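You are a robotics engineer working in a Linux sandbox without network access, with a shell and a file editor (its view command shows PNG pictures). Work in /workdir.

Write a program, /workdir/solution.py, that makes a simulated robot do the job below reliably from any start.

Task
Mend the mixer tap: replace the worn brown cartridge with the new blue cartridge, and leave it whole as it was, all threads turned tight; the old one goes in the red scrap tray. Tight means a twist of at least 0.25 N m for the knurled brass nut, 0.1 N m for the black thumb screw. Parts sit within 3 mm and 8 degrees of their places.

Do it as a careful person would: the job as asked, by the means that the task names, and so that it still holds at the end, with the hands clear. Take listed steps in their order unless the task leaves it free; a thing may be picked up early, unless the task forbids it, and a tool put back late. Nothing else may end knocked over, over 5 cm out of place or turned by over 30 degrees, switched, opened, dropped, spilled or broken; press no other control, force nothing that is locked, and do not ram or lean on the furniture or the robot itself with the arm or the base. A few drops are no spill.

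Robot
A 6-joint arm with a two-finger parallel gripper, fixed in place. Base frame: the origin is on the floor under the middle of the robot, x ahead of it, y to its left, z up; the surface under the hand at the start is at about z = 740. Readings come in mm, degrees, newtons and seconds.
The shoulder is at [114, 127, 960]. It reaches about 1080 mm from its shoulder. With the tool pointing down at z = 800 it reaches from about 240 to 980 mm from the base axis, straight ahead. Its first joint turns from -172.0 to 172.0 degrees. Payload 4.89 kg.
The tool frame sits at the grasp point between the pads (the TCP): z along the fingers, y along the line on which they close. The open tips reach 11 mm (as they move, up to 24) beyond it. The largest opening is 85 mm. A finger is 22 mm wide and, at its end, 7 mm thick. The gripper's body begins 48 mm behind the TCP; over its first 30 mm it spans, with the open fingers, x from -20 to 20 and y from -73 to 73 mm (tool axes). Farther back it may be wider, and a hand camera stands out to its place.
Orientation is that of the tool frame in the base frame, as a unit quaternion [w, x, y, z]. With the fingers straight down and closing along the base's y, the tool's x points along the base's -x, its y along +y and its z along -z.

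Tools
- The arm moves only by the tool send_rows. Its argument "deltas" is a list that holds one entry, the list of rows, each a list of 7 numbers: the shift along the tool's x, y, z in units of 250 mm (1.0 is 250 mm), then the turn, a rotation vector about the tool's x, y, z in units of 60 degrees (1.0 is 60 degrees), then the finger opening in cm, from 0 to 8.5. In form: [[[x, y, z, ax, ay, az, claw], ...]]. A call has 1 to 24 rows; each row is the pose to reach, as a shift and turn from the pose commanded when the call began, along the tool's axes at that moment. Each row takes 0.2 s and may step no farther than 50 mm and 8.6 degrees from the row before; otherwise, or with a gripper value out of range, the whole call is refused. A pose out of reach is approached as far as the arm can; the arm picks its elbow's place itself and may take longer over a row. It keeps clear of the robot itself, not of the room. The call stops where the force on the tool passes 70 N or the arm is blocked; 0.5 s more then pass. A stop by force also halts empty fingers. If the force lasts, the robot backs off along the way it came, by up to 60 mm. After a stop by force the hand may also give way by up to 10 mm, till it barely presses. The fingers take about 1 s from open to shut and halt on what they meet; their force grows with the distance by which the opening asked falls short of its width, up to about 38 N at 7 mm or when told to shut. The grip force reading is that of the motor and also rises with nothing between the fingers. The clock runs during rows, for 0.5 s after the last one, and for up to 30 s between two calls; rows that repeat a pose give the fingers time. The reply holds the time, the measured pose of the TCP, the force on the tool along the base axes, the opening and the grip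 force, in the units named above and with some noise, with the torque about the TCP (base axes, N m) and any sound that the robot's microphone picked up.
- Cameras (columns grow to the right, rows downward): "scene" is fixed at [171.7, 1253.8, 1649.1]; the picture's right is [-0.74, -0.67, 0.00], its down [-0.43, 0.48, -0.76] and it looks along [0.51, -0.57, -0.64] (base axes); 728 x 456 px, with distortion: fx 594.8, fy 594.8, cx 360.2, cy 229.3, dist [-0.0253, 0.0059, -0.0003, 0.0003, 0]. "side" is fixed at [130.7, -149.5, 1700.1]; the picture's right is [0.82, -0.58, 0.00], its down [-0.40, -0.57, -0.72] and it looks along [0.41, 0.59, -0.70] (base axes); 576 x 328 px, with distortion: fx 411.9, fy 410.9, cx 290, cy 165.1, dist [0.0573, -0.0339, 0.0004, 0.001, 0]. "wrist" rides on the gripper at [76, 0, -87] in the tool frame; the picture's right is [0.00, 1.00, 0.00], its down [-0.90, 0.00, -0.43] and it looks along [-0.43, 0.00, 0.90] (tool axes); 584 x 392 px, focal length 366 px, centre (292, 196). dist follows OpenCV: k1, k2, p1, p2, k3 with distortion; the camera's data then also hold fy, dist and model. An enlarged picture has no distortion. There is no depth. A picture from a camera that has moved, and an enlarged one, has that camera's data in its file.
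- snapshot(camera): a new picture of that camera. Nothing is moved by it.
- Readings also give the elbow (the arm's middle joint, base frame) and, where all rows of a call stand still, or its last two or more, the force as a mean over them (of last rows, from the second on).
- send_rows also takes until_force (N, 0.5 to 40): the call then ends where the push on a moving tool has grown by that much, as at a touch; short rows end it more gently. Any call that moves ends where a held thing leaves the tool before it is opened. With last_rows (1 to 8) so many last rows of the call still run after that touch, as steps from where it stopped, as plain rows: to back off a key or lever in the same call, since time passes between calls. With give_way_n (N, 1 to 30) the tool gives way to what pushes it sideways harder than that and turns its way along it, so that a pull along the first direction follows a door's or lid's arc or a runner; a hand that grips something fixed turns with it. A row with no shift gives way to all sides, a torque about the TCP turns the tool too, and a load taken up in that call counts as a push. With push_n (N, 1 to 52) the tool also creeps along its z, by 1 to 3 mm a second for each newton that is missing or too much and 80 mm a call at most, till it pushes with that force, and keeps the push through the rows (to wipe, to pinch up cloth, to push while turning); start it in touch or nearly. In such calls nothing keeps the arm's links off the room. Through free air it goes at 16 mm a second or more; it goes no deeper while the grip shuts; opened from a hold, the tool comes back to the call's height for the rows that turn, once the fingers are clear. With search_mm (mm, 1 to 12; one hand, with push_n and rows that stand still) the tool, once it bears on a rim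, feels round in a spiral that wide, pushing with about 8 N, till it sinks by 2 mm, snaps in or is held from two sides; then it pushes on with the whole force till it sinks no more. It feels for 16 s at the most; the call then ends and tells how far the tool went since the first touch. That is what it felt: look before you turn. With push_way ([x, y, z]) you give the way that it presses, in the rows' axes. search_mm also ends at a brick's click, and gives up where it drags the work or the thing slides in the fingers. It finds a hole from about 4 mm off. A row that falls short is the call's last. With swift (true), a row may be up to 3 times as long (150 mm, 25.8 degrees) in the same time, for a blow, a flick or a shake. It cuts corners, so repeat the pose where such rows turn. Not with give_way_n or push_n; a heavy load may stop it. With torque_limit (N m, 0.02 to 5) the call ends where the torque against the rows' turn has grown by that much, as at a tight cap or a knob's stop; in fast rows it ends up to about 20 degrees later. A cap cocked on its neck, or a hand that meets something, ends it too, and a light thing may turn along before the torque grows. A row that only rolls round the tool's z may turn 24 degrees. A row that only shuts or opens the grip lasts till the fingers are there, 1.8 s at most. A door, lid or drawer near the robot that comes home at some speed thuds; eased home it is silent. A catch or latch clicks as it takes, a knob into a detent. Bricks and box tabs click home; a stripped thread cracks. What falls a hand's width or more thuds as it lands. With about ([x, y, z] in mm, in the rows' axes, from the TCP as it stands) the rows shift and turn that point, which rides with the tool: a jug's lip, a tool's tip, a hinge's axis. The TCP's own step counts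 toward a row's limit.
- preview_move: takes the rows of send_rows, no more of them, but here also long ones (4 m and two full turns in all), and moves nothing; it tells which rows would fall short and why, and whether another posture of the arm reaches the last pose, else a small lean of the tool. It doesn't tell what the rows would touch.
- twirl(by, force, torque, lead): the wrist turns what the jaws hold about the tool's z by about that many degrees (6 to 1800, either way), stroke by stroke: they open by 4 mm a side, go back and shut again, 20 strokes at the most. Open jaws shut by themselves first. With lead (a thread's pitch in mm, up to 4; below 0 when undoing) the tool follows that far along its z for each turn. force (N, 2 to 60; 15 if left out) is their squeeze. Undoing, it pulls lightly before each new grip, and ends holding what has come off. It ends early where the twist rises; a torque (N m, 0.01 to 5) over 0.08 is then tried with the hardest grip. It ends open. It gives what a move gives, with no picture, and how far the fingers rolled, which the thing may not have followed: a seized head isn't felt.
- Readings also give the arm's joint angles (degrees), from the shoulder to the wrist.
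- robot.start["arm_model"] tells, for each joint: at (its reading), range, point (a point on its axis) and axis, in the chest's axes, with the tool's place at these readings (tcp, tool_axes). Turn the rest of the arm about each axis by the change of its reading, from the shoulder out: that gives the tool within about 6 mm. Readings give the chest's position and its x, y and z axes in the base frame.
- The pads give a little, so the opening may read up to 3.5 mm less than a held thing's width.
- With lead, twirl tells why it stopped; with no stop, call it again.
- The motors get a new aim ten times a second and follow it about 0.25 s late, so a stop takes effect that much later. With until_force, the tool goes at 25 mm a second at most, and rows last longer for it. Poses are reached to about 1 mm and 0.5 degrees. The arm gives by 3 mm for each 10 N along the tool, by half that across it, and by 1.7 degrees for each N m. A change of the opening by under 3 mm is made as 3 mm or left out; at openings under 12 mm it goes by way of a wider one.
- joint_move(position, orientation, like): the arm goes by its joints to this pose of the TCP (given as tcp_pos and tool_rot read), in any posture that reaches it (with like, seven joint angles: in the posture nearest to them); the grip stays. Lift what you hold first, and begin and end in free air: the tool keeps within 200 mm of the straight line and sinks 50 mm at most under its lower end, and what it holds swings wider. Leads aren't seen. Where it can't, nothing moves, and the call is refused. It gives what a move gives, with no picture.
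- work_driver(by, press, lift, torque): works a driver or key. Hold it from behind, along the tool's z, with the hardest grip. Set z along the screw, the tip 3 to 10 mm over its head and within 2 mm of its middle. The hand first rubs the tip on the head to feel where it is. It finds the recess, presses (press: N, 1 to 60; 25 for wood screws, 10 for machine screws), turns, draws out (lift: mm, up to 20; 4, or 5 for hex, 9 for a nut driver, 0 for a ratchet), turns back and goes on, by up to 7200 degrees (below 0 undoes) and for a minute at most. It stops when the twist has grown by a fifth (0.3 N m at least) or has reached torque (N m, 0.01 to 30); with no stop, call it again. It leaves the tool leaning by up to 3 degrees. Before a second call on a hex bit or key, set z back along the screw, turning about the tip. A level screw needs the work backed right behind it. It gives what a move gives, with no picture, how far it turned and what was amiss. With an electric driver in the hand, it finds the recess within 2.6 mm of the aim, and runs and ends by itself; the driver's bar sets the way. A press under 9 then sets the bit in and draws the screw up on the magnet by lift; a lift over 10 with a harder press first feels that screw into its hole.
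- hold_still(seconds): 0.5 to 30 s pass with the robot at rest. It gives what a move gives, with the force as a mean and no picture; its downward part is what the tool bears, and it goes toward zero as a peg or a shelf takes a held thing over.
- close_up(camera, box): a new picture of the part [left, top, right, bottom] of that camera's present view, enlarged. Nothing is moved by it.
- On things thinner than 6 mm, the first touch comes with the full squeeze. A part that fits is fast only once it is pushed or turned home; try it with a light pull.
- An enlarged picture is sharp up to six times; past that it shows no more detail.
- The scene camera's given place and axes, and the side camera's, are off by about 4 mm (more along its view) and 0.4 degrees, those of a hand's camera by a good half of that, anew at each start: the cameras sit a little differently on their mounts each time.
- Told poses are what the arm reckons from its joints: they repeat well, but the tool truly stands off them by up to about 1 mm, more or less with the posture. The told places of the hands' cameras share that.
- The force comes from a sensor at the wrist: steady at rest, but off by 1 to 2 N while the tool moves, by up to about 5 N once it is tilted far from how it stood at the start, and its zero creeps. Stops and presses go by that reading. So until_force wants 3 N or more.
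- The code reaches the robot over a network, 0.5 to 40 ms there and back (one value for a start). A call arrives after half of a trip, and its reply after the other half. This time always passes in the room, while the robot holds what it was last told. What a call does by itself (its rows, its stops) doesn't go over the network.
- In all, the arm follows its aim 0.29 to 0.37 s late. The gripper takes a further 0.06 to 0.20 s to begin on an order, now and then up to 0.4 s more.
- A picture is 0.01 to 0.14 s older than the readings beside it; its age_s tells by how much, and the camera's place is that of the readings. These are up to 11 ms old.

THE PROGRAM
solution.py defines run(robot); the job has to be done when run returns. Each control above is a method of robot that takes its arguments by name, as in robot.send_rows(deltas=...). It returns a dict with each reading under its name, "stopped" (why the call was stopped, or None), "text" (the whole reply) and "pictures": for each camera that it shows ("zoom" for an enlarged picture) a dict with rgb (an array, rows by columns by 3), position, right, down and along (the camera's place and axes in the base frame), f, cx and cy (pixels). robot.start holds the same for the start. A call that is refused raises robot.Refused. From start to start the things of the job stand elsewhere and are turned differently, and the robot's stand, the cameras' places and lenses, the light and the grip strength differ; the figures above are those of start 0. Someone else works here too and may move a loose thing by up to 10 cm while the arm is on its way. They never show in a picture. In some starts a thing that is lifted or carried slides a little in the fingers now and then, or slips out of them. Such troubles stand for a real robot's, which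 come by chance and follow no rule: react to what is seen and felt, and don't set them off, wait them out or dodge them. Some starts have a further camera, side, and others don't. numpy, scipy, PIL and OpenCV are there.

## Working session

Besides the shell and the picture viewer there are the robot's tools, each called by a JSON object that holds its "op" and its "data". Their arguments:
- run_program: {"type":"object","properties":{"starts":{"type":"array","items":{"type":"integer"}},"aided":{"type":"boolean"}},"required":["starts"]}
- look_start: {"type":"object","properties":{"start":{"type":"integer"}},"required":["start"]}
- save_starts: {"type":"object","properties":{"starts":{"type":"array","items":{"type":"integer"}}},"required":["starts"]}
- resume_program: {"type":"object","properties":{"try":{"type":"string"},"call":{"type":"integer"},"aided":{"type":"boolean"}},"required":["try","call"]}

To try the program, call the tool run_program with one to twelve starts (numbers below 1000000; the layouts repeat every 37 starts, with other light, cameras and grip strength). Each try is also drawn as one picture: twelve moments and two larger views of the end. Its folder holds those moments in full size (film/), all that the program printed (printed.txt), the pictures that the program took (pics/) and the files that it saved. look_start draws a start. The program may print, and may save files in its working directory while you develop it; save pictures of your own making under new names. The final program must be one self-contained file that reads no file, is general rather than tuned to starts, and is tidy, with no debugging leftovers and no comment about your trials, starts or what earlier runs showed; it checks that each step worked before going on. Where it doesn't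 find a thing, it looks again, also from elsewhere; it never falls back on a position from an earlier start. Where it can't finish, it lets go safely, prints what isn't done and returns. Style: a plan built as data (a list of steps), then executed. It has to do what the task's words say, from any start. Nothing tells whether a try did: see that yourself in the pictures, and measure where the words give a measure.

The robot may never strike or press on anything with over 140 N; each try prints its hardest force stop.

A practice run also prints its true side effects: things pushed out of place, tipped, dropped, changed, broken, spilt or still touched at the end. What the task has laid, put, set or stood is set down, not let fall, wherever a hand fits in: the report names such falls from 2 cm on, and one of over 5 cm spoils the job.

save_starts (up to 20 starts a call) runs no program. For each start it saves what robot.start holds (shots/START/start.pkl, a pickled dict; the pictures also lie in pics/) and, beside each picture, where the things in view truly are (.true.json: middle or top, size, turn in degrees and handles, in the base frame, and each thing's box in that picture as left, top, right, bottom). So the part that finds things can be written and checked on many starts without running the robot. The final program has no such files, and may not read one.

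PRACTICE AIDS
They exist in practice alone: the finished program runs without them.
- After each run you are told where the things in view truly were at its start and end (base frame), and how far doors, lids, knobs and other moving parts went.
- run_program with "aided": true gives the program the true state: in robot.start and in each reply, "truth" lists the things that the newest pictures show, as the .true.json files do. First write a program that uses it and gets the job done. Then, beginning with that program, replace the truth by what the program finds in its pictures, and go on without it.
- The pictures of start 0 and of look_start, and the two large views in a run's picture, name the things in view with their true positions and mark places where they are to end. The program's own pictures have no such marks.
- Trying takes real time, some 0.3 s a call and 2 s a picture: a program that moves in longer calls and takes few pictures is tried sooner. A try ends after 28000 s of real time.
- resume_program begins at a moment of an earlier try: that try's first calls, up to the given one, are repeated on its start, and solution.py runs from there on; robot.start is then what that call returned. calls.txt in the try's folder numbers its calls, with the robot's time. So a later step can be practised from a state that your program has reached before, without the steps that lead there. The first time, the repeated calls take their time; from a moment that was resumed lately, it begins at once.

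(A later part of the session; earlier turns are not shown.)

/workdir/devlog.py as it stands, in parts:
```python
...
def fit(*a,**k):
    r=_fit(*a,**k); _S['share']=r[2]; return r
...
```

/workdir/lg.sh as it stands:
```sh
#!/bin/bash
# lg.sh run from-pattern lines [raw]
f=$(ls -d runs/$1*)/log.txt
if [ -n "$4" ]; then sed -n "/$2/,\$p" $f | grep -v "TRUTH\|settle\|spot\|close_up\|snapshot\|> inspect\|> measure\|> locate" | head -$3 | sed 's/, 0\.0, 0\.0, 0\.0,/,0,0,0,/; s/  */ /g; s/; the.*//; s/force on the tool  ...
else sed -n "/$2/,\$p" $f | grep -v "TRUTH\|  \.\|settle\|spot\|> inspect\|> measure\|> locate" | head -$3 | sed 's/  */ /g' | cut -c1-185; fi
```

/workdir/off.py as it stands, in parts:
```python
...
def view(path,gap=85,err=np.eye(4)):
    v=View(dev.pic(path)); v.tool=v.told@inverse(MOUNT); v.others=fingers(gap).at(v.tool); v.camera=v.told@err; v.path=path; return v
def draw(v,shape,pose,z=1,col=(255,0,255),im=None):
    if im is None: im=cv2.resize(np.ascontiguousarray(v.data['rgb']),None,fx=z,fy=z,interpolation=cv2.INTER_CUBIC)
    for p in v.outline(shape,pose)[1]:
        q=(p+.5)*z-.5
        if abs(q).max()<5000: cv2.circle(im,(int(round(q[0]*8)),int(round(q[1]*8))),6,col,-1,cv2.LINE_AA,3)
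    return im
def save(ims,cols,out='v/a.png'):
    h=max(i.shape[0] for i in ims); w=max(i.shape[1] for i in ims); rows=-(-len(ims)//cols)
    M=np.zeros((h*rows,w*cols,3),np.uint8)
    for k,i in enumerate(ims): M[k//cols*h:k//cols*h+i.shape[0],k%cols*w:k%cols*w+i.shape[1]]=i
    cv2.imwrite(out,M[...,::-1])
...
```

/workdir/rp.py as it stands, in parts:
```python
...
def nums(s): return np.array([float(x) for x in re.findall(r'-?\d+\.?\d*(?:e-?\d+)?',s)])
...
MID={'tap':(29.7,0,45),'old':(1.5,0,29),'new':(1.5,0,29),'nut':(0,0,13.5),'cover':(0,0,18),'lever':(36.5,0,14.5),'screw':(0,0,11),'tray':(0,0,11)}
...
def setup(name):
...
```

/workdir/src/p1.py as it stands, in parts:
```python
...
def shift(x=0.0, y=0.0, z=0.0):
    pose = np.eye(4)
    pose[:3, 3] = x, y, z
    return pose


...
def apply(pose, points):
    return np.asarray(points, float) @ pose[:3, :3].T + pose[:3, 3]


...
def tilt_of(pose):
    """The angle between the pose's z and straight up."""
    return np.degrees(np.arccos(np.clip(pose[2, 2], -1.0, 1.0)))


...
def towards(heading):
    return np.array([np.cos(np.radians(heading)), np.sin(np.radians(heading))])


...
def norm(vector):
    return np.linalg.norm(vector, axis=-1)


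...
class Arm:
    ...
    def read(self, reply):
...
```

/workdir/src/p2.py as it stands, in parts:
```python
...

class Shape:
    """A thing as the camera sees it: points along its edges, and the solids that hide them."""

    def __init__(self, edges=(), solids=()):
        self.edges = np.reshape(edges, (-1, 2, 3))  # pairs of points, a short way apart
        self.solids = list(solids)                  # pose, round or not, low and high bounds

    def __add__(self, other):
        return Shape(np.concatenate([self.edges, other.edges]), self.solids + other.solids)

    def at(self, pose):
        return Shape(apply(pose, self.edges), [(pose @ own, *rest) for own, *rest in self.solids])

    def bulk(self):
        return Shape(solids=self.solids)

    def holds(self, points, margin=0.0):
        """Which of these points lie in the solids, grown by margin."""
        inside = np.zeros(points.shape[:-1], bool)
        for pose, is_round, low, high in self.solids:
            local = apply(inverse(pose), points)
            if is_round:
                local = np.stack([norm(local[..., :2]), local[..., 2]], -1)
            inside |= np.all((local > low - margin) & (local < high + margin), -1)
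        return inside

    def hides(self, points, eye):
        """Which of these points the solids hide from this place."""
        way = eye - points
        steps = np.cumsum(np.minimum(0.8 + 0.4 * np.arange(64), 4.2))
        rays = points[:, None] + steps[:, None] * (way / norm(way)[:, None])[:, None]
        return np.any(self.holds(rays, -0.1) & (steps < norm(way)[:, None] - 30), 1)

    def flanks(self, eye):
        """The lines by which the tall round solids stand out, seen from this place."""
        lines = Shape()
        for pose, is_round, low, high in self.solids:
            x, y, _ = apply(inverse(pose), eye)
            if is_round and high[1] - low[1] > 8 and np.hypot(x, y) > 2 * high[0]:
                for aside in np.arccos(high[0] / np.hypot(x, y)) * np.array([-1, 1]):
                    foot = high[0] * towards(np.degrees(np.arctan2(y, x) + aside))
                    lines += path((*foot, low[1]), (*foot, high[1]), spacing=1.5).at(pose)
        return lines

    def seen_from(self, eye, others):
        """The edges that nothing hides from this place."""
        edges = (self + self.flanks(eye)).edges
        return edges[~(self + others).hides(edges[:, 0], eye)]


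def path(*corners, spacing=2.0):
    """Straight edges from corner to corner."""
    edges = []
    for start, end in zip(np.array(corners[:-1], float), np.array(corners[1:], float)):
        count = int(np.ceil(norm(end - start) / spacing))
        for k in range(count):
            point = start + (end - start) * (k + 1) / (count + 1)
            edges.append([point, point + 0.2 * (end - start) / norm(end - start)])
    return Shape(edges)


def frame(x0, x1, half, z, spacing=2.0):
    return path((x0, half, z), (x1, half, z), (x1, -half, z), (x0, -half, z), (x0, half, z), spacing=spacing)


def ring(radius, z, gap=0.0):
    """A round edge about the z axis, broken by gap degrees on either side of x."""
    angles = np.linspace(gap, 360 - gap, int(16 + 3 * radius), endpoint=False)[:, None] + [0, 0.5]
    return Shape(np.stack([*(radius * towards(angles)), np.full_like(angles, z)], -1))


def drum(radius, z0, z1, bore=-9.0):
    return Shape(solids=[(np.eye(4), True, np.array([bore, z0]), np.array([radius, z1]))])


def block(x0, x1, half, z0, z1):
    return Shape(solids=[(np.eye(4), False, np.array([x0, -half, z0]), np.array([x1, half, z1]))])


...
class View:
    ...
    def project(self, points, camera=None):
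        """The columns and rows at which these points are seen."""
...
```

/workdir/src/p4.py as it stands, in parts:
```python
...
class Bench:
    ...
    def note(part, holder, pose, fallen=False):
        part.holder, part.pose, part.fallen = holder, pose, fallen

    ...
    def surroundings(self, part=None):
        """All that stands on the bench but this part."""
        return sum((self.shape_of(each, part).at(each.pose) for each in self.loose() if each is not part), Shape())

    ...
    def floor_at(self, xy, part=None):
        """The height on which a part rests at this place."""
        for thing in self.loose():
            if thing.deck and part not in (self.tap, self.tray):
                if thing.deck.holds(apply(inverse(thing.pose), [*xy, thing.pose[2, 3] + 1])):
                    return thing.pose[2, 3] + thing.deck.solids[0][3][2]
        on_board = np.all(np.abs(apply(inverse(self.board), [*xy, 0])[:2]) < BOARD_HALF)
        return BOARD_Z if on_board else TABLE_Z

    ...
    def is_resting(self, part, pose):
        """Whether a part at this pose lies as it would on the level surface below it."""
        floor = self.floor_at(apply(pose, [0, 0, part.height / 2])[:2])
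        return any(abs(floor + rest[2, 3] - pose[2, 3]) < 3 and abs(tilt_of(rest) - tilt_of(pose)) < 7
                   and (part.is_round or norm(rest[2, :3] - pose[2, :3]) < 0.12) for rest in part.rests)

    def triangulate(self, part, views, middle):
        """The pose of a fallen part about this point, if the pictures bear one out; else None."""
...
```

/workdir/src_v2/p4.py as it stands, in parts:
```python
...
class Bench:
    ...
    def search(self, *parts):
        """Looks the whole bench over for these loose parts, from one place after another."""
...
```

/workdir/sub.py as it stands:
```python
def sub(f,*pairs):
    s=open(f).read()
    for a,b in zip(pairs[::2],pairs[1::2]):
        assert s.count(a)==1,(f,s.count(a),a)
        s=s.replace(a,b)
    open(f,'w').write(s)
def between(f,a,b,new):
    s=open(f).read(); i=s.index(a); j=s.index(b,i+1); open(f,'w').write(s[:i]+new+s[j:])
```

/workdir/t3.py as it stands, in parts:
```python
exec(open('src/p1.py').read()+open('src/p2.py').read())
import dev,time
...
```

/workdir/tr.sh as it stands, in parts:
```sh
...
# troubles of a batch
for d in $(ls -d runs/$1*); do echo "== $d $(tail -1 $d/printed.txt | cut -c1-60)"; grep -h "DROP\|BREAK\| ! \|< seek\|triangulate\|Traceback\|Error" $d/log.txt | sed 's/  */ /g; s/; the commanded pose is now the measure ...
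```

```bash
cd /workdir; for s in 51 52 53 54 55 57 61; do echo "== $s"; grep -h "DROP\|TRUTH tap lever\|TRUTH black\| ! \|triangulate\|hold \|> drag" runs/027_start$s/log.txt | sed 's/  */ /g' | cut -c1-150 | head -22; done
```

```text
== 51
 116.3 #59 hold lever (0, 32, 14, 0, 0)
 129.9 #65 TRUTH tap lever [701.0, 349.0, 876.0] #64 -> [701.0, 349.0, 895.0] -40.0 4
 129.9 #65 TRUTH black thumb screw [725.0, 377.0, 887.0] #64 -> [724.0, 377.0, 903.0] 169.0 4
 130.9 #66 TRUTH tap lever [701.0, 349.0, 895.0] #65 -> [701.0, 349.0, 918.0] -40.0 4
 130.9 #66 TRUTH black thumb screw [724.0, 377.0, 903.0] #65 -> [724.0, 377.0, 926.0] 169.0 4
 130.9 #67 DROP lever 0 6
 133.6 #68 TRUTH tap lever [701.0, 349.0, 918.0] #67 -> [679.0, 430.0, 766.0] 13.0 10
 133.6 #68 TRUTH black thumb screw [724.0, 377.0, 926.0] #67 -> [599.0, 149.0, 750.0] 71.0 98
 135.1 #69 ! lay_aside forced drop of the lever [('tap lever', [679.0, 430.0, 766.0], 13.0, 10, 69)]
 162.4 #82 triangulate 3 [669.13 465.61 768.3 ] [672.86 465.38 752.53] h-77 tilt11
 194.9 #86 hold lever (2, 32, 14, 11, 144)
 208.7 #94 TRUTH tap lever [678.0, 430.0, 766.0] #93 -> [678.0, 430.0, 774.0] 13.0 10
 211.7 #95 TRUTH tap lever [678.0, 430.0, 774.0] #94 -> [670.0, 430.0, 818.0] 13.0 10
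 217.1 #96 TRUTH tap lever [670.0, 430.0, 818.0] #95 -> [670.0, 429.0, 910.0] 13.0 10
 217.9 #97 TRUTH tap lever [670.0, 429.0, 910.0] #96 -> [670.0, 429.0, 914.0] 13.0 10
 221.1 #100 TRUTH tap lever [670.0, 429.0, 914.0] #99 -> [642.0, 436.0, 908.0] -37.0 12
 222.7 #101 TRUTH tap lever [642.0, 436.0, 908.0] #100 -> [738.0, 468.0, 912.0] -60.0 1
 224.3 #103 TRUTH tap lever [738.0, 468.0, 912.0] #102 -> [682.0, 500.0, 905.0] -60.0 16
 226.1 #104 TRUTH tap lever [682.0, 500.0, 905.0] #103 -> [682.0, 500.0, 782.0] -60.0 16
 228.1 #106 TRUTH tap lever [682.0, 500.0, 782.0] #105 -> [682.0, 500.0, 763.0] -60.0 15
 229.9 #107 TRUTH tap lever [682.0, 500.0, 763.0] #106 -> [682.0, 500.0, 757.0] -60.0 15
 235.3 #112 hold lever (0, 32, 14, 16, 0)
== 52
 117.7 #57 hold lever (0, 32, 14, 0, 0)
 132.3 #64 TRUTH tap lever [784.0, 216.0, 876.0] #63 -> [784.0, 216.0, 895.0] -76.0 4
 132.3 #64 TRUTH black thumb screw [820.0, 225.0, 887.0] #63 -> [819.0, 225.0, 903.0] 134.0 4
 132.3 #64 DROP lever 0 4
 133.8 #65 TRUTH tap lever [784.0, 216.0, 895.0] #64 -> [785.0, 216.0, 856.0] -76.0 52
 133.8 #65 TRUTH black thumb screw [819.0, 225.0, 903.0] #64 -> [729.0, 194.0, 830.0] -49.0 94
 135.5 #66 ! lift forced drop of the lever [('tap lever', [785.0, 216.0, 856.0], -76.0, 52, 66)]
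 163.5 #87 triangulate 3 [819.6 225.6 891.5] [817.19 224.78 875.44] h-163 tilt52
 196.2 #91 hold lever (2, 32, 14, 7, 140)
 213.1 #100 TRUTH tap lever [785.0, 216.0, 856.0] #99 -> [785.0, 216.0, 875.0] -76.0 52
 216.1 #101 TRUTH tap lever [785.0, 216.0, 875.0] #100 -> [780.0, 216.0, 919.0] -76.0 52
 220.9 #105 TRUTH tap lever [780.0, 216.0, 919.0] #104 -> [826.0, 301.0, 892.0] -75.0 46
 225.3 #107 TRUTH tap lever [826.0, 301.0, 892.0] #106 -> [779.0, 374.0, 909.0] -124.0 20
 227.2 #108 TRUTH tap lever [779.0, 374.0, 909.0] #107 -> [778.0, 373.0, 782.0] -124.0 18
 229.2 #110 TRUTH tap lever [778.0, 373.0, 782.0] #109 -> [777.0, 372.0, 762.0] -121.0 19
 231.4 #111 TRUTH tap lever [777.0, 372.0, 762.0] #110 -> [778.0, 371.0, 757.0] -121.0 16
 237.9 #116 hold lever (0, 32, 14, 16, 0)
 253.6 #128 TRUTH tap lever [778.0, 371.0, 757.0] #127 -> [777.0, 371.0, 764.0] -121.0 16
 255.7 #129 TRUTH tap lever [777.0, 371.0, 764.0] #128 -> [777.0, 371.0, 908.0] -121.0 17
 257.6 #131 TRUTH tap lever [777.0, 371.0, 908.0] #130 -> [772.0, 346.0, 910.0] -81.0 17
 259.5 #132 TRUTH tap lever [772.0, 346.0, 910.0] #131 -> [826.0, 170.0, 917.0] -75.0 1
 264.7 #135 TRUTH tap lever [827.0, 170.0, 917.0] #134 -> [785.0, 217.0, 918.0] -76.0 0
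== 53
 118.3 #58 hold lever (0, 32, 14, 0, 0)
 132.4 #64 TRUTH tap lever [712.0, 354.0, 876.0] #63 -> [712.0, 354.0, 895.0] -103.0 4
 132.4 #64 TRUTH black thumb screw [747.0, 345.0, 887.0] #63 -> [747.0, 345.0, 902.0] 107.0 4
 133.5 #65 TRUTH tap lever [712.0, 354.0, 895.0] #64 -> [712.0, 354.0, 916.0] -103.0 4
 133.5 #65 TRUTH black thumb screw [747.0, 345.0, 902.0] #64 -> [747.0, 345.0, 924.0] 107.0 4
 133.5 #66 DROP lever 1 7
 136.4 #67 TRUTH tap lever [712.0, 354.0, 916.0] #66 -> [733.0, 430.0, 762.0] -19.0 90
 136.4 #67 TRUTH black thumb screw [747.0, 345.0, 924.0] #66 -> [796.0, 682.0, 749.0] -62.0 90
 137.9 #68 ! lay_aside forced drop of the lever [('tap lever', [733.0, 430.0, 762.0], -19.0, 90, 68)]
 166.3 #82 triangulate 3 [943.98 532.37 755.8 ] False
 239.1 #102 triangulate 3 [746.65 346.49 891.5 ] False
 294.1 #113 triangulate 3 [769.24 422.96 753.77] [771.97 433.63 764.3 ] h160 tilt91
 326.7 #117 hold lever None
 326.7 #117 > drag lever
 342.9 #123 TRUTH tap lever [733.0, 430.0, 762.0] #122 -> [733.0, 437.0, 763.0] -87.0 63
 356.7 #134 triangulate 3 [771.49 436.41 764.12] False
 410.2 #146 triangulate 3 [769.97 434.73 753.77] False
 479.6 #167 triangulate 3 [747.25 346.54 891.5 ] False
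 533.4 #179 triangulate 3 [774.5 434.95 768.3 ] False
 586.1 #192 triangulate 3 [770.39 434.86 753.77] False
 627.6 #202 triangulate 3 [456.89 -77.93 755.8 ] False
 681.7 #214 triangulate 3 [770.81 434.35 753.77] False
== 54
 115.6 #57 hold lever (0, 32, 14, 0, 0)
 131.8 #66 TRUTH tap lever [688.0, 382.0, 876.0] #65 -> [688.0, 382.0, 895.0] -93.0 4
 131.8 #66 TRUTH black thumb screw [725.0, 380.0, 887.0] #65 -> [725.0, 379.0, 903.0] 116.0 4
 132.9 #67 TRUTH tap lever [688.0, 382.0, 895.0] #66 -> [688.0, 381.0, 917.0] -93.0 4
 132.9 #67 TRUTH black thumb screw [725.0, 379.0, 903.0] #66 -> [724.0, 379.0, 925.0] 116.0 4
 132.9 #68 DROP lever 2 7
 135.8 #69 TRUTH tap lever [688.0, 381.0, 917.0] #68 -> [720.0, 460.0, 761.0] -96.0 37
 135.8 #69 TRUTH black thumb screw [724.0, 379.0, 925.0] #68 -> [733.0, 496.0, 758.0] 64.0 90
 137.3 #70 ! lay_aside forced drop of the lever [('tap lever', [720.0, 460.0, 761.0], -96.0, 37, 70)]
 165.7 #84 triangulate 3 [755.78 459.83 753.77] False
 237.0 #104 triangulate 3 [724.22 380.35 891.5 ] False
 291.9 #115 triangulate 3 [754.64 463.97 768.3 ] False
 348.2 #129 triangulate 3 [625.57 375.28 753.77] False
 389.1 #139 triangulate 3 [495.09 -62.48 755.8 ] False
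 446.3 #152 triangulate 3 [721.23 311.79 764.8 ] False
 500.1 #163 triangulate 2 [715.77 413.86 782.8 ] False
 500.1 #163 ! seek the lever is nowhere to be seen [('tap lever', [720.0, 460.0, 761.0], -96.0, 37, 163)]
 554.4 #176 triangulate 3 [760.49 461.09 753.77] False
 617.8 #197 triangulate 3 [724.22 380.35 891.5 ] False
 669.0 #209 triangulate 3 [754.75 463.73 768.3 ] False
 724.0 #222 triangulate 3 [495.49 -49.75 755.8 ] False
 765.2 #232 triangulate 3 [754.48 463.53 768.3 ] False
== 55
 114.9 #57 hold lever (0, 32, 14, 0, 0)
 129.7 #65 TRUTH tap lever [687.0, 415.0, 876.0] #64 -> [687.0, 415.0, 896.0] -53.0 4
 129.7 #65 TRUTH black thumb screw [716.0, 437.0, 887.0] #64 -> [717.0, 437.0, 903.0] 156.0 4
 130.7 #66 TRUTH tap lever [687.0, 415.0, 896.0] #65 -> [687.0, 415.0, 918.0] -53.0 4
 130.7 #66 TRUTH black thumb screw [717.0, 437.0, 903.0] #65 -> [717.0, 437.0, 926.0] 156.0 4
 133.1 #68 TRUTH tap lever [687.0, 415.0, 918.0] #67 -> [799.0, 493.0, 913.0] -62.0 10
 133.1 #68 TRUTH black thumb screw [717.0, 437.0, 926.0] #67 -> [830.0, 509.0, 924.0] 148.0 10
 135.1 #70 TRUTH tap lever [799.0, 493.0, 913.0] #69 -> [739.0, 543.0, 910.0] -90.0 16
 135.1 #70 TRUTH black thumb screw [830.0, 509.0, 924.0] #69 -> [772.0, 543.0, 925.0] 119.0 16
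 135.1 #70 DROP lever 1 7
 137.1 #71 TRUTH tap lever [739.0, 543.0, 910.0] #70 -> [789.0, 503.0, 758.0] 77.0 174
 137.1 #71 TRUTH black thumb screw [772.0, 543.0, 925.0] #70 -> [1016.0, 334.0, 749.0] 136.0 90
 138.7 #72 ! set_down forced drop of the lever [('tap lever', [789.0, 503.0, 758.0], 77.0, 174, 72)]
 172.8 #87 triangulate 3 [822.76 493.71 753.77] [825.16 493.6 769.13] h166 tilt173
 205.3 #91 hold lever (3, 32, 14, 45, 210)
 217.1 #98 ! surround the fingers met something at the lever [('tap lever', [789.0, 503.0, 758.0], 77.0, 174, 98)]
 226.6 #104 hold lever (3, 32, 14, 45, 210)
 238.7 #111 ! surround the fingers met something at the lever [('tap lever', [789.0, 503.0, 758.0], 77.0, 174, 111)]
 249.1 #117 hold lever (4, 32, 14, 8, 280)
 261.1 #125 TRUTH tap lever [789.0, 504.0, 758.0] #124 -> [789.0, 504.0, 766.0] 78.0 174
 264.1 #126 TRUTH tap lever [789.0, 504.0, 766.0] #125 -> [783.0, 505.0, 811.0] 78.0 174
 269.5 #127 TRUTH tap lever [783.0, 505.0, 811.0] #126 -> [783.0, 505.0, 904.0] 78.0 174
== 57
 117.7 #59 hold lever (0, 32, 14, 0, 0)
 131.2 #65 TRUTH tap lever [797.0, 418.0, 876.0] #64 -> [797.0, 419.0, 895.0] -87.0 4
 131.2 #65 TRUTH black thumb screw [834.0, 420.0, 887.0] #64 -> [833.0, 420.0, 903.0] 123.0 4
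 132.3 #66 TRUTH tap lever [797.0, 419.0, 895.0] #65 -> [797.0, 418.0, 916.0] -87.0 4
 132.3 #66 TRUTH black thumb screw [833.0, 420.0, 903.0] #65 -> [833.0, 420.0, 924.0] 123.0 4
 135.1 #68 TRUTH tap lever [797.0, 418.0, 916.0] #67 -> [794.0, 500.0, 916.0] -123.0 5
 135.1 #68 TRUTH black thumb screw [833.0, 420.0, 924.0] #67 -> [824.0, 480.0, 924.0] 87.0 5
 135.1 #69 DROP lever 3 8
 137.7 #70 TRUTH tap lever [794.0, 500.0, 916.0] #69 -> [843.0, 527.0, 762.0] -165.0 90
 137.7 #70 TRUTH black thumb screw [824.0, 480.0, 924.0] #69 -> [873.0, 715.0, 749.0] -157.0 90
 139.2 #71 TRUTH black thumb screw [873.0, 715.0, 749.0] #70 -> [885.0, 720.0, 749.0] -157.0 90
 139.2 #71 ! set_down forced drop of the lever [('tap lever', [843.0, 527.0, 762.0], -165.0, 90, 71)]
 201.9 #97 triangulate 3 [833.82 420.03 891.5 ] False
 278.4 #114 triangulate 3 [554.87 81.19 755.8 ] False
 319.0 #124 triangulate 3 [878.53 387.9 768.27] False
 391.4 #140 triangulate 3 [969.87 493.05 764.8 ] False
 422.3 #141 ! seek the lever is nowhere to be seen [('tap lever', [843.0, 527.0, 762.0], -165.0, 90, 141)]
 465.7 #166 triangulate 3 [834.04 419.75 891.5 ] False
 540.1 #183 triangulate 3 [536. 16.89 755.8 ] False
 581.3 #193 triangulate 3 [877.75 385.33 782.8 ] False
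 647.7 #209 triangulate 3 [864.73 384.39 779.3 ] False
 687.6 #219 triangulate 3 [848.19 521.46 768.3 ] False
== 61
 117.3 #57 hold lever (0, 32, 14, 0, 0)
 131.8 #63 TRUTH tap lever [666.0, 404.0, 877.0] #62 -> [666.0, 404.0, 895.0] -104.0 4
 131.8 #63 TRUTH black thumb screw [701.0, 394.0, 887.0] #62 -> [701.0, 395.0, 903.0] 108.0 4
 132.9 #64 TRUTH tap lever [666.0, 404.0, 895.0] #63 -> [666.0, 404.0, 916.0] -104.0 4
 132.9 #64 TRUTH black thumb screw [701.0, 395.0, 903.0] #63 -> [702.0, 395.0, 924.0] 108.0 4
 135.8 #66 TRUTH tap lever [666.0, 404.0, 916.0] #65 -> [728.0, 474.0, 916.0] -60.0 4
 135.8 #66 TRUTH black thumb screw [702.0, 395.0, 924.0] #65 -> [760.0, 492.0, 924.0] 152.0 4
 135.8 #67 DROP lever 0 6
 138.0 #68 TRUTH tap lever [728.0, 474.0, 916.0] #67 -> [732.0, 488.0, 762.0] -62.0 4
 138.0 #68 TRUTH black thumb screw [760.0, 492.0, 924.0] #67 -> [740.0, 492.0, 778.0] 72.0 174
 139.7 #69 ! set_down forced drop of the lever [('tap lever', [732.0, 488.0, 762.0], -62.0, 4, 69)]
 167.6 #82 triangulate 3 [760.63 504.93 768.3 ] [764.54 505.21 749.33] h-152 tilt4
 200.2 #86 hold lever (2, 32, 14, 4, 140)
 211.5 #94 TRUTH tap lever [732.0, 488.0, 762.0] #93 -> [732.0, 488.0, 769.0] -62.0 4
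 211.5 #94 TRUTH black thumb screw [740.0, 492.0, 778.0] #93 -> [740.0, 492.0, 785.0] 72.0 174
 214.6 #95 TRUTH tap lever [732.0, 488.0, 769.0] #94 -> [730.0, 487.0, 814.0] -62.0 4
 214.6 #95 TRUTH black thumb screw [740.0, 492.0, 785.0] #94 -> [738.0, 491.0, 830.0] 72.0 174
 220.1 #96 TRUTH tap lever [730.0, 487.0, 814.0] #95 -> [729.0, 487.0, 904.0] -62.0 12
 220.1 #96 TRUTH black thumb screw [738.0, 491.0, 830.0] #95 -> [735.0, 490.0, 921.0] 72.0 178
 221.2 #97 TRUTH tap lever [729.0, 487.0, 904.0] #96 -> [729.0, 487.0, 912.0] -62.0 12
 221.2 #97 TRUTH black thumb screw [735.0, 490.0, 921.0] #96 -> [735.0, 490.0, 929.0] 72.0 178
 225.3 #100 TRUTH tap lever [729.0, 487.0, 911.0] #99 -> [797.0, 243.0, 915.0] -78.0 8
```

```bash
cd /workdir && nproc; ./lg.sh 027_start55 "#87 " 16 raw; echo; sed -n '/> screw_on\|> seek thumb/,$p' runs/027_start51/log.txt | grep -v "TRUTH\|  \.\|settle\|spot\|> inspect\|> measure\|> locate" | sed 's/  */ /g' | cut -c1-170 | head -60
```

```text
2
 172.8 #87 triangulate 3 [822.76 493.71 753.77] [825.16 493.6 769.13] h166 tilt173
 172.8 #87 < survey True s0.54 lever at [825.16 493.6 769.13] h165.8 lean173.1 FALLEN | err[-0.65 -0.07 1.13] 178.8 tilt174
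 172.8 #87 < seek None s0.54 lever at [825.16 493.6 769.13] h165.8 lean173.1 FALLEN | err[-0.65 -0.07 1.13] 178.8 tilt174
 172.8 #87 > offer lever
 172.8 #87 > take lever
 203.9 #88 .2 [0.0,0,0,0, 0.0, 40.0, 85.0] p[822.5, 494.2, 929.9] j-19.9 F[0.0, 1.0, -0.1] T-0.01 g85.3
 205.3 #89 .4 [-1.5, -1.4, 0.1, 0.0, -0.5, 20.1, 85.0] p[824.8, 494.7, 930.5] j0.0 F[0.0, 0.5, 0.0] T0.0 g85.3
 205.3 #91 < measure True s0.83 lever at [825.15 493.41 769.13] h165.7 lean173.1 FALLEN | err[-0.65 -0.2 1.13] 178.7 tilt174
 205.3 #91 hold lever (3, 32, 14, 45, 210)
 205.3 #91 > surround lever
 207.4 #92 .2 [0.0,0,0,0, 0.0, -34.9, 46.0] p[824.6, 494.4, 931.1] j-35.1 F[-0.2, 0.5, -0.3] T-0.01 g46.2
 209.5 #93 .7 [40.4, -17.9, -1.5, -14.4, -41.2, -11.9, 46.0] p[819.1, 450.8, 930.6] j-55.2 F[1.5, 1.9, 1.9] T0.16 g46.2
 210.9 #94 .4 [81.9, -14.0, 81.9, -0.0, -0.0, -0.0, 46.0] p[820.0, 450.2, 814.3] j-55.3 F[1.0, 1.5, 2.3] T0.1 g46.2
 210.9 #95 < measure True s0.70 lever at [825.59 493.98 769.13] h169.2 lean173.1 FALLEN | err[-0.71 -1.88 1.13] -177.8 tilt174
 212.2 #96 .1 [-0.0, -2.7, 0.9, -2.4, 0.1, -2.2, 46.0] p[821.7, 450.1, 812.8] j-59.2 F[1.1, 1.4, 2.0] T0.13 g46.2
 215.4 #97 .12 [-0.7, -0.9, 44.7, -0.0, 0.0, -0.0, 46.0] {'until_force': 4.0} p[825.3, 480.7, 783.9] j-56.4 F[1.5, 2.0, 2.4] T0.16 g46.2 stopped in row 12: the F

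 273.7 #144 > seek thumb screw
 281.1 #147 > survey thumb screw
 289.2 #148 < survey False s0.25 
 289.2 #148 > survey thumb screw
 298.2 #157 triangulate 3 [866.79 588.28 749. ] False
 298.2 #157 < survey False s0.35 
 298.2 #157 > gauge thumb screw
 325.4 #161 < measure True s0.69 tap at [724.66 376.55 749. ] h-129.6 lean0.0 | err[-0.27 -0.34 0. ] 0.4 tilt0
 325.4 #162 < gauge False s0.32 thumb screw at [724.66 376.55 873. ] h-129.6 lean0.0 rel[0. 0. 9. 0. 0. 0.] | err[125.66 227.55 134. ] -110.6 tilt98
 325.4 #162 > gauge thumb screw
 332.7 #166 < measure True s0.66 tap at [724.52 376.56 749. ] h-129.4 lean0.0 | err[-0.31 -0.4 0. ] 0.6 tilt0
 332.7 #167 < gauge False s0.18 thumb screw at [724.52 376.56 873. ] h-129.4 lean0.0 rel[0. 0. 9. 0. 0. 0.] | err[125.52 227.56 134. ] -110.4 tilt98
 332.7 #167 > survey thumb screw lever
 346.2 #177 triangulate 3 [724.71 376.87 896. ] False
 346.2 #177 < survey False s0.42 
 374.1 #182 > survey thumb screw
 388.8 #192 triangulate 3 [599.45 154.99 758. ] [609.58 145.91 751.42] h162 tilt100
 388.8 #192 < survey True s0.66 thumb screw at [609.58 145.91 751.42] h163.9 lean100.3 FALLEN | err[ 0.18 -0.09 -0.54] -177.1 tilt98
 388.8 #192 < seek None s0.66 thumb screw at [609.58 145.91 751.42] h163.9 lean100.3 FALLEN | err[ 0.18 -0.09 -0.54] -177.1 tilt98
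 388.8 #192 > offer thumb screw
 388.8 #192 > take thumb screw
 414.5 #196 < measure True s0.75 thumb screw at [609.82 145.57 751.42] h162.4 lean100.3 FALLEN | err[ 0.5 -0.17 -0.54] -178.6 tilt98
 414.5 #196 hold thumb screw (3, 18, 14, 5, 210)
 414.5 #196 > surround thumb screw
 417.8 #199 < measure True s0.57 thumb screw at [609.69 145.63 751.42] h162.3 lean100.3 FALLEN | err[ 0.38 -0.08 -0.54] -178.7 tilt98
 422.5 #201 ! surround the fingers met something at the thumb screw [('black thumb screw', [599.0, 149.0, 750.0], 71.0, 98, 201)]
 422.5 #201 > recover
 428.9 #203 > offer thumb screw
 428.9 #203 > take thumb screw
 430.4 #206 < measure True s0.69 thumb screw at [609.7 145.31 751.42] h162.1 lean100.3 FALLEN | err[ 0.39 -0.37 -0.54] -178.9 tilt98
 430.4 #206 hold thumb screw (3, 18, 14, 5, 210)
 430.4 #206 > surround thumb screw
 435.5 #210 < measure True s0.68 thumb screw at [608.58 146.02 751.42] h162.6 lean100.3 FALLEN | err[-0.75 0.25 -0.54] -178.4 tilt98
 441.0 #213 ! surround the fingers met something at the thumb screw [('black thumb screw', [599.0, 149.0, 750.0], 71.0, 98, 213)]
 441.0 #213 > recover
 447.5 #215 > offer thumb screw
 447.5 #215 > take thumb screw
 450.8 #219 < measure True s0.66 thumb screw at [609.72 145.47 751.42] h162.2 lean100.3 FALLEN | err[ 0.42 -0.22 -0.54] -178.8 tilt98
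 450.8 #219 hold thumb screw (3, 22, 14, 10, 234)
 450.8 #219 > surround thumb screw
 455.3 #223 < measure True s0.79 thumb screw at [609.96 146.11 751.42] h161.3 lean100.3 FALLEN | err[ 0.71 0.58 -0.54] -179.7 tilt98
 462.4 #228 > lift thumb screw
 474.4 #234 < inspect True s0.86 thumb screw at [601.34 147.49 912.48] h160.2 lean100.5 FALLEN rel[ 0.97 11.15 -19.46 69.18 -69.41 68.97] | err[ 0.14 -0.94 1.48] -179.8 t
 474.4 #234 > lay_aside thumb screw
 479.3 #237 > set_down thumb screw
 483.1 #240 < inspect True s0.86 thumb screw at [725.42 515.62 778.45] h168.5 lean90.3 FALLEN rel[ -1.02 10.96 -22.37 69.21 -69.39 68.63] | err[ 0.93 1.18 -1.61] -163.5 t
 491.3 #244 > take thumb screw
 493.0 #247 < measure True s0.83 thumb screw at [723.71 512.42 758. ] h-29.4 lean90.0 FALLEN | err[-0.88 -0.18 0. ] -0.4 tilt90
 493.0 #247 hold thumb screw (2, 18, 14, 45, 148)
 493.0 #247 > surround thumb screw
 498.9 #251 < measure True s0.83 thumb screw at [724.87 512.38 758. ] h-29.1 lean90.0 FALLEN | err[ 0.26 -0.27 0. ] -0.1 tilt90
 508.8 #259 > lift thumb screw
 521.2 #265 < inspect True s0.90 thumb screw at [693.2 530.37 911.55] h-50.4 lean89.1 FALLEN rel[ -6.71 0.42 -32.54 66.89 -0.73 166.26] | err[-3.35 1.83 0.73] -21.4 tilt9
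 521.2 #265 > lay_aside thumb screw
 525.0 #268 > set_down thumb screw
 529.4 #271 < inspect True s0.90 thumb screw at [726.22 519.62 782.77] h135.4 lean90.2 FALLEN rel[ -6.38 0.09 -32.79 66.92 -0.64 166.17] | err[-3.78 -0.39 0.73] 135.4 til
 537.2 #275 > take thumb screw
 539.5 #278 < measure True s0.87 thumb screw at [730.22 519.1 758. ] h0.4 lean90.0 FALLEN | err[0.22 0.03 0. ] 0.4 tilt90
 539.5 #278 hold thumb screw (2, 18, 14, 45, 148)
 539.5 #278 > surround thumb screw
```

```bash
cd /workdir && cat off.py; cat > e.py <<'EOF'
exec(open('rp.py').read())
import sys
T=[('027_start53',134,'lever'),('027_start53',146,'lever'),('027_start54',84,'lever'),('027_start54',115,'lever'),('027_start57',219,'lever'),('026_start61',440,'lever'),('026_start52',90,'lever'),('026_start56',113,'lever'),('026_start58',90,'lever'),('026_start54',86,'lever'),('026_start57',85,'lever'),('026_start53',117,'lever'),('026_start57',115,'lever'),('026_start60',123,'screw'),('026_start51',118,'screw'),('026_start55',158,'screw'),('025_start44',372,'cover'),('027_start53',102,'lever'),('027_start54',129,'lever'),('027_start57',124,'lever')]
def case(r,n,key):
    j,L,P=setup(r)
    for k in {'lever':['lever','screw'],'screw':['screw','lever'],'cover':['cover','lever','screw','new']}[key]: j.note(j.parts[k],None,None)
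    ns=[k for k in sorted(P) if k<=n and 'zoom' not in P[k]][-3:]
    mid=nums(re.search(r'#%d +triangulate 3 \[([^\]]*)\]'%n,L)[1])
    V=[view(P[k],85,j.error) for k in ns]
    for v in V: v.others=(v.others+j.surroundings()).bulk()
    p=j.parts[key]; p.fallen=True
    name={'lever':'tap lever','screw':'black thumb screw','cover':'chrome cover'}[key]
    m=[m for m in re.finditer(r'#(\d+) +TRUTH '+name+r' .* -> \[([^\]]*)\] (\S+) (\S+)',L) if int(m[1])<=n][-1]
    return j,p,V,mid,nums(m[2]),m[4]
if __name__=='__main__':
  ims=[]
  for i in eval(sys.argv[1]):
    r,n,key=T[i]; j,p,V,mid,true,tilt=case(r,n,key); t0=time.time()
    if len(sys.argv)>3:
        import cProfile,pstats; pr=cProfile.Profile(); pr.enable()
    pose=j.triangulate(p,V,mid)
    if len(sys.argv)>3: pr.disable(); pstats.Stats(pr).sort_stats('cumtime').print_stats(16)
    c=V[0].project(true); x,y=int(np.clip(c[0]-90,0,584-180)),int(np.clip(c[1]-90,0,392-180))
    if pose is None:
        print(i,r,key,f'{time.time()-t0:.0f}s',None,'true',true,tilt,'mid',mid,flush=True); ims.append(draw(V[0],ring(1,0),shift(*mid),2)[2*y:2*y+360,2*x:2*x+360]); continue
    dt=time.time()-t0; share=fit(p.plain,pose,V,(1,1,1,1,1,0),windows=(.7,))[2]
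    print(i,r,key,f'{dt:.0f}s',round(share,2),round(tilt_of(pose)),tilt,apply(pose,MID[key])-true,j.is_resting(p,pose),flush=True)
    ims.append(draw(V[0],p.plain,pose,2)[2*y:2*y+360,2*x:2*x+360])
  save(ims,5,f'v/a{sys.argv[2]}.png')
EOF
python3 e.py "[2]" 0 prof 2>&1 | cut -c1-150 | grep -v "^$"
```

```text
import glob, json, dev, time
exec(''.join(open(f'src/p{k}.py').read() for k in (1,2,3,4,5)))
np.set_printoptions(precision=2,suppress=True,linewidth=200)
_d=dev.start(0); _w=View(_d['pictures']['wrist'])
MOUNT=inverse(pointing_down(_d['tcp_pos'],_d['tcp_pos'][2],180))@_w.told
def view(path,gap=85,err=np.eye(4)):
    v=View(dev.pic(path)); v.tool=v.told@inverse(MOUNT); v.others=fingers(gap).at(v.tool); v.camera=v.told@err; v.path=path; return v
def draw(v,shape,pose,z=1,col=(255,0,255),im=None):
    if im is None: im=cv2.resize(np.ascontiguousarray(v.data['rgb']),None,fx=z,fy=z,interpolation=cv2.INTER_CUBIC)
    for p in v.outline(shape,pose)[1]:
        q=(p+.5)*z-.5
        if abs(q).max()<5000: cv2.circle(im,(int(round(q[0]*8)),int(round(q[1]*8))),6,col,-1,cv2.LINE_AA,3)
    return im
def save(ims,cols,out='v/a.png'):
    h=max(i.shape[0] for i in ims); w=max(i.shape[1] for i in ims); rows=-(-len(ims)//cols)
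    M=np.zeros((h*rows,w*cols,3),np.uint8)
    for k,i in enumerate(ims): M[k//cols*h:k//cols*h+i.shape[0],k%cols*w:k%cols*w+i.shape[1]]=i
    cv2.imwrite(out,M[...,::-1])
def vec(T): return np.r_[T[:3,3],rotation_of(T)]
def bundle(sets,groups,cams,fixed=(),windows=(2,1.2,.8,.6,.5),campri=(3,3,3,.4,.4,.4)):
    """sets: dicts(views,pose,free,cam,solids(fn of params),names); groups: name->(builder(a,b),a,b)"""
    from scipy.sparse import lil_matrix
    G={k:np.array(v[1:],float) for k,v in groups.items()}; names=list(G)
    for w in windows:
        rows=[];n=2*len(names); ci={c:n+6*i for i,c in enumerate(cams)}; n+=6*len(cams); A=[];B=[];stat={k:[0,0,[]] for k in names}
        for s in sets: s['i']=n; n+=6
        for s in sets:
            for v in s['views']:
                v.camera=v.told@cams[s['cam']]
                for k in s['names']:
                    f=groups[k][0]; e0=f(*G[k]).edges; sh=Shape(e0,s['solids'].solids)
                    pts,px,nr=v.outline(sh,s['pose']); ok=v.shows(px,6); pts,px,nr=pts[ok],px[ok],nr[ok]
                    if not len(pts): continue
                    idx=norm(pts[:,None]-e0[None,:,0]).argmin(1)
                    sc=v.scale(apply(s['pose'],pts)); off,fd=v.edges_near(px,nr,np.maximum(w*sc,1.5)); sg=np.hypot(.4,.12*sc)
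                    J=np.zeros((len(pts),n))
                    d=lambda P,cam=None:((v.project(P,cam)-px)*nr).sum(1)/1e-3
                    for j in range(2):
                        e1=f(*(G[k]+np.eye(2)[j]*1e-3)).edges
                        if len(e1)!=len(e0): e1=2*e0-f(*(G[k]-np.eye(2)[j]*1e-3)).edges
                        J[:,2*names.index(k)+j]=d(apply(s['pose'],e1[idx,0]))
                    for j in range(6):
                        J[:,s['i']+j]=d(apply(s['pose']@nudge(np.eye(6)[j]*1e-3),pts))
                        J[:,ci[s['cam']]+j]=d(apply(s['pose'],pts),v.camera@nudge(np.eye(6)[j]*1e-3))
                    A.append((J/sg[:,None])[fd]); B.append((off/sg)[fd]); stat[k][0]+=len(pts); stat[k][1]+=(fd&(abs(off/sg)<2)).sum()
        A=np.concatenate(A);B=np.concatenate(B); P=np.zeros(n);P0=np.zeros(n)
        for i,k in enumerate(names):
            for j in range(2): P[2*i+j]=1e4 if (k,j) in fixed else .5
        for c in cams: P[ci[c]:ci[c]+6]=2/np.array(campri); P0[ci[c]:ci[c]+6]=-vec(cams[c])
        for s in sets: P[s['i']:s['i']+6]=1/np.maximum(s['free'],1e-4)
        x=np.zeros(n)
        for it in range(15):
            W=1/(1+(A@x-B)**2); x=np.linalg.solve(A.T@(A*W[:,None])+np.diag(P**2),A.T@(W*B)+P**2*P0)
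        for i,k in enumerate(names): G[k]+=x[2*i:2*i+2]
        for c in cams: cams[c]=cams[c]@nudge(x[ci[c]:ci[c]+6])
        for s in sets: s['pose']=s['pose']@nudge(x[s['i']:s['i']+6])
    for k in names: print(f'{k:12s}',G[k],stat[k][0],round(stat[k][1]/max(1,stat[k][0]),2))
    for c in cams: print(c,vec(cams[c]))
    return G
def hough(sets,cams,r0,r1,z0,z1,step=.1):
    R,Z=np.meshgrid(np.arange(r0,r1,step),np.arange(z1,z0,-step)); H=np.zeros_like(R); 
    ang=np.arange(0,360,6.)
    for s in sets:
        for v in s['views']:
            if v.data['f']<500: continue
            v.camera=v.told@cams[s['cam']]; g=np.sqrt(v.rgb+4)
            for a in ang:
                d=towards(a); d2=towards(a+.5)
                p=v.project(apply(s['pose'],np.stack([R*d[0],R*d[1],Z],-1))); q=v.project(apply(s['pose'],np.stack([R*d2[0],R*d2[1],Z],-1)))
                t=q-p; nr=t[...,::-1]*[1,-1]/(norm(t)[...,None]+1e-9)
                e=norm(sample(g,p+nr*.7)-sample(g,p-nr*.7))*v.shows(p,3); H+=e/(e+.4)
    return R,Z,H
         2851687 function calls (2851195 primitive calls) in 37.877 seconds
   Ordered by: cumulative time
   List reduced from 264 to 16 due to restriction <16>
   ncalls  tottime  percall  cumtime  percall filename:lineno(function)
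        1    0.000    0.000   37.877   37.877 <string>:954(triangulate)
        9    0.007    0.001   33.981    3.776 <string>:933(guesses)
        8    1.565    0.196   33.966    4.246 <string>:471(scan)
     1254    0.030    0.000   32.212    0.026 <string>:412(outline)
     1254    0.029    0.000   31.993    0.026 <string>:316(seen_from)
     1254    0.402    0.000   31.404    0.025 <string>:298(hides)
     1285    6.967    0.005   30.939    0.024 <string>:288(holds)
   103940   13.945    0.000   13.945    0.000 {method 'reduce' of 'numpy.ufunc' objects}
    49484    0.045    0.000    7.726    0.000 <string>:101(norm)
    70384    7.627    0.000    7.639    0.000 <string>:68(apply)
        8    0.007    0.001    3.887    0.486 <string>:493(fit)
    12492    0.746    0.000    2.422    0.000 <string>:386(project)
2 027_start54 lever 38s None true [720. 460. 761.] 37 mid [755.78 459.83 753.77]
```

```bash
cd /workdir && cp -r src src_v7 && grep -n "solids" src/*.py | grep -v "^src/p2.py" ; cat > ed3.py <<'EOF'
from sub import *
between('src/p2.py','class Shape:','    def seen_from(self','''class Shape:
    """A thing as the camera sees it: points along its edges, and the solids that hide them."""

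    def __init__(self, edges=(), frames=(), bounds=()):
        self.edges = np.reshape(edges, (-1, 2, 3))    # pairs of points, a short way apart
        self.frames = np.reshape(frames, (-1, 4, 4))  # the pose of each solid,
        self.bounds = np.reshape(bounds, (-1, 2, 4))  # and its least and greatest x, y, z and radius

    def __add__(self, other):
        return Shape(np.vstack([self.edges, other.edges]), np.vstack([self.frames, other.frames]),
                     np.vstack([self.bounds, other.bounds]))

    def at(self, pose):
        return Shape(apply(pose, self.edges), pose @ self.frames, self.bounds)

    def bulk(self):
        return Shape((), self.frames, self.bounds)

    def local(self, points):
        """The points in the frame of each solid."""
        return (np.reshape(points, (-1, 3)) - self.frames[:, None, :3, 3]) @ self.frames[:, :3, :3]

    def holds(self, points, margin=0.0):
        """Which of these points lie in the solids, grown by margin."""
        local = self.local(points)
        local = np.dstack([local, np.hypot(local[..., 0], local[..., 1])])
        return np.all((local > self.bounds[:, :1] - margin) & (local < self.bounds[:, 1:] + margin), -1).any(0)

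    def hides(self, points, eye):
        """Which of these points the solids hide from this place."""
        start, far = self.local(points), norm(eye - points)
        way = (self.local(eye) - start) / far[:, None] + 1e-9
        low, high = self.bounds[:, :1] + 0.1, self.bounds[:, 1:] - 0.1
        (x, y, _), (dx, dy, _) = np.moveaxis(start, -1, 0), np.moveaxis(way, -1, 0)
        nearest = -(x * dx + y * dy) / (dx * dx + dy * dy)
        bore, outer = (np.sqrt(np.maximum(0, nearest ** 2 + (radius ** 2 - x * x - y * y) / (dx * dx + dy * dy)))
                       for radius in (np.maximum(low[..., 3], 0), high[..., 3]))
        walls = (low[..., :3] - start) / way, (high[..., :3] - start) / way
        enter = np.maximum(np.minimum(*walls).max(-1), np.maximum(nearest - outer, 0.6))
        leave = np.minimum(np.maximum(*walls).min(-1), np.minimum(nearest + outer, far - 30))
        hollow = np.minimum(leave, nearest + bore) - np.maximum(enter, nearest - bore)
        return np.any(leave - enter - np.maximum(hollow, 0) > 0.4, 0)

    def flanks(self, eye):
        """The lines by which the tall round solids stand out, seen from this place."""
        lines = Shape()
        for pose, (x, y, _), (z0, z1), radius in zip(self.frames, self.local(eye)[:, 0], self.bounds[..., 2],
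                                                     self.bounds[:, 1, 3]):
            if z1 - z0 > 8 and np.hypot(x, y) > 2 * radius:
                for aside in np.arccos(radius / np.hypot(x, y)) * np.array([-1, 1]):
                    foot = radius * towards(np.degrees(np.arctan2(y, x) + aside))
                    lines += path((*foot, z0), (*foot, z1), spacing=1.5).at(pose)
        return lines

''')
between('src/p2.py','    edges = []\n    for start, end','def frame(','''    lines = []
    for start, end in zip(np.array(corners[:-1], float), np.array(corners[1:], float)):
        points = np.linspace(start, end, int(np.ceil(norm(end - start) / spacing)) + 2)[1:-1]
        lines.append(np.stack([points, points + 0.2 * (end - start) / norm(end - start)], 1))
    return Shape(np.vstack(lines))


''')
sub('src/p2.py',"""    return Shape(solids=[(np.eye(4), True, np.array([bore, z0]), np.array([radius, z1]))])""",
"""    return Shape((), np.eye(4), [(-radius, -radius, z0, bore), (radius, radius, z1, radius)])""",
"""    return Shape(solids=[(np.eye(4), False, np.array([x0, -half, z0]), np.array([x1, half, z1]))])""",
"""    return Shape((), np.eye(4), [(x0, -half, z0, -1e4), (x1, half, z1, 1e4)])""")
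sub('src/p4.py',"thing.deck.solids[0][3][2]","thing.deck.bounds[0, 1, 2]")
EOF
python3 ed3.py; cat > cmp.py <<'EOF'
import time
A={};B={}
exec(''.join(open(f'src_v7/p{k}.py').read() for k in (1,2,3)),A); exec(''.join(open(f'src/p{k}.py').read() for k in (1,2,3)),B)
import numpy as np
rng=np.random.default_rng(0)
for key in ('tap','old','nut','cover','lever','screw','tray'):
    tot=[0,0,0]
    for k in range(20):
        eye=np.r_[rng.normal(0,70,2),200+rng.uniform(0,80)]; S=[]
        for M in (A,B):
            p=M['make_parts']()[key]; o=M['fingers'](30).at(M['pointing_down']((0,0),p.height+10,0))
            S.append({tuple(np.round(e[0],3)) for e in p.shape.seen_from(eye,o)})
        tot[0]+=len(S[0]&S[1]); tot[1]+=len(S[0]-S[1]); tot[2]+=len(S[1]-S[0])
    print(key,tot)
EOF
python3 - <<'EOF'
import re
s=open('/workdir/cmp.py').read().replace("A={};B={}","A={'__name__':'__main__'};B={'__name__':'__main__'}")
open('/workdir/cmp.py','w').write(s)
EOF
python3 cmp.py; python3 e.py "[2]" 0 prof 2>&1 | cut -c1-150 | grep -v "^$"
```

```text
src/p4.py:94:                    return thing.pose[2, 3] + thing.deck.solids[0][3][2]
tap [8058, 82, 111]
old [2494, 90, 2]
nut [2369, 56, 1]
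cover [1802, 163, 2]
lever [1807, 25, 2]
screw [547, 12, 0]
tray [1036, 1, 0]
         1584955 function calls (1584463 primitive calls) in 7.481 seconds
   Ordered by: cumulative time
   List reduced from 274 to 16 due to restriction <16>
   ncalls  tottime  percall  cumtime  percall filename:lineno(function)
        1    0.000    0.000    7.481    7.481 <string>:962(triangulate)
        9    0.007    0.001    6.459    0.718 <string>:941(guesses)
        8    1.545    0.193    6.444    0.805 <string>:479(scan)
    12492    0.616    0.000    2.238    0.000 <string>:394(project)
     1254    0.021    0.000    2.171    0.002 <string>:420(outline)
     1254    0.018    0.000    1.977    0.002 <string>:326(seen_from)
     1254    0.419    0.000    1.563    0.001 <string>:300(hides)
    28831    1.331    0.000    1.336    0.000 <string>:68(apply)
    29360    1.175    0.000    1.175    0.000 {method 'reduce' of 'numpy.ufunc' objects}
        8    0.004    0.001    1.017    0.127 <string>:501(fit)
     1854    0.003    0.000    0.520    0.000 <string>:451(sample)
2 027_start54 lever 7s None true [720. 460. 761.] 37 mid [755.78 459.83 753.77]
```

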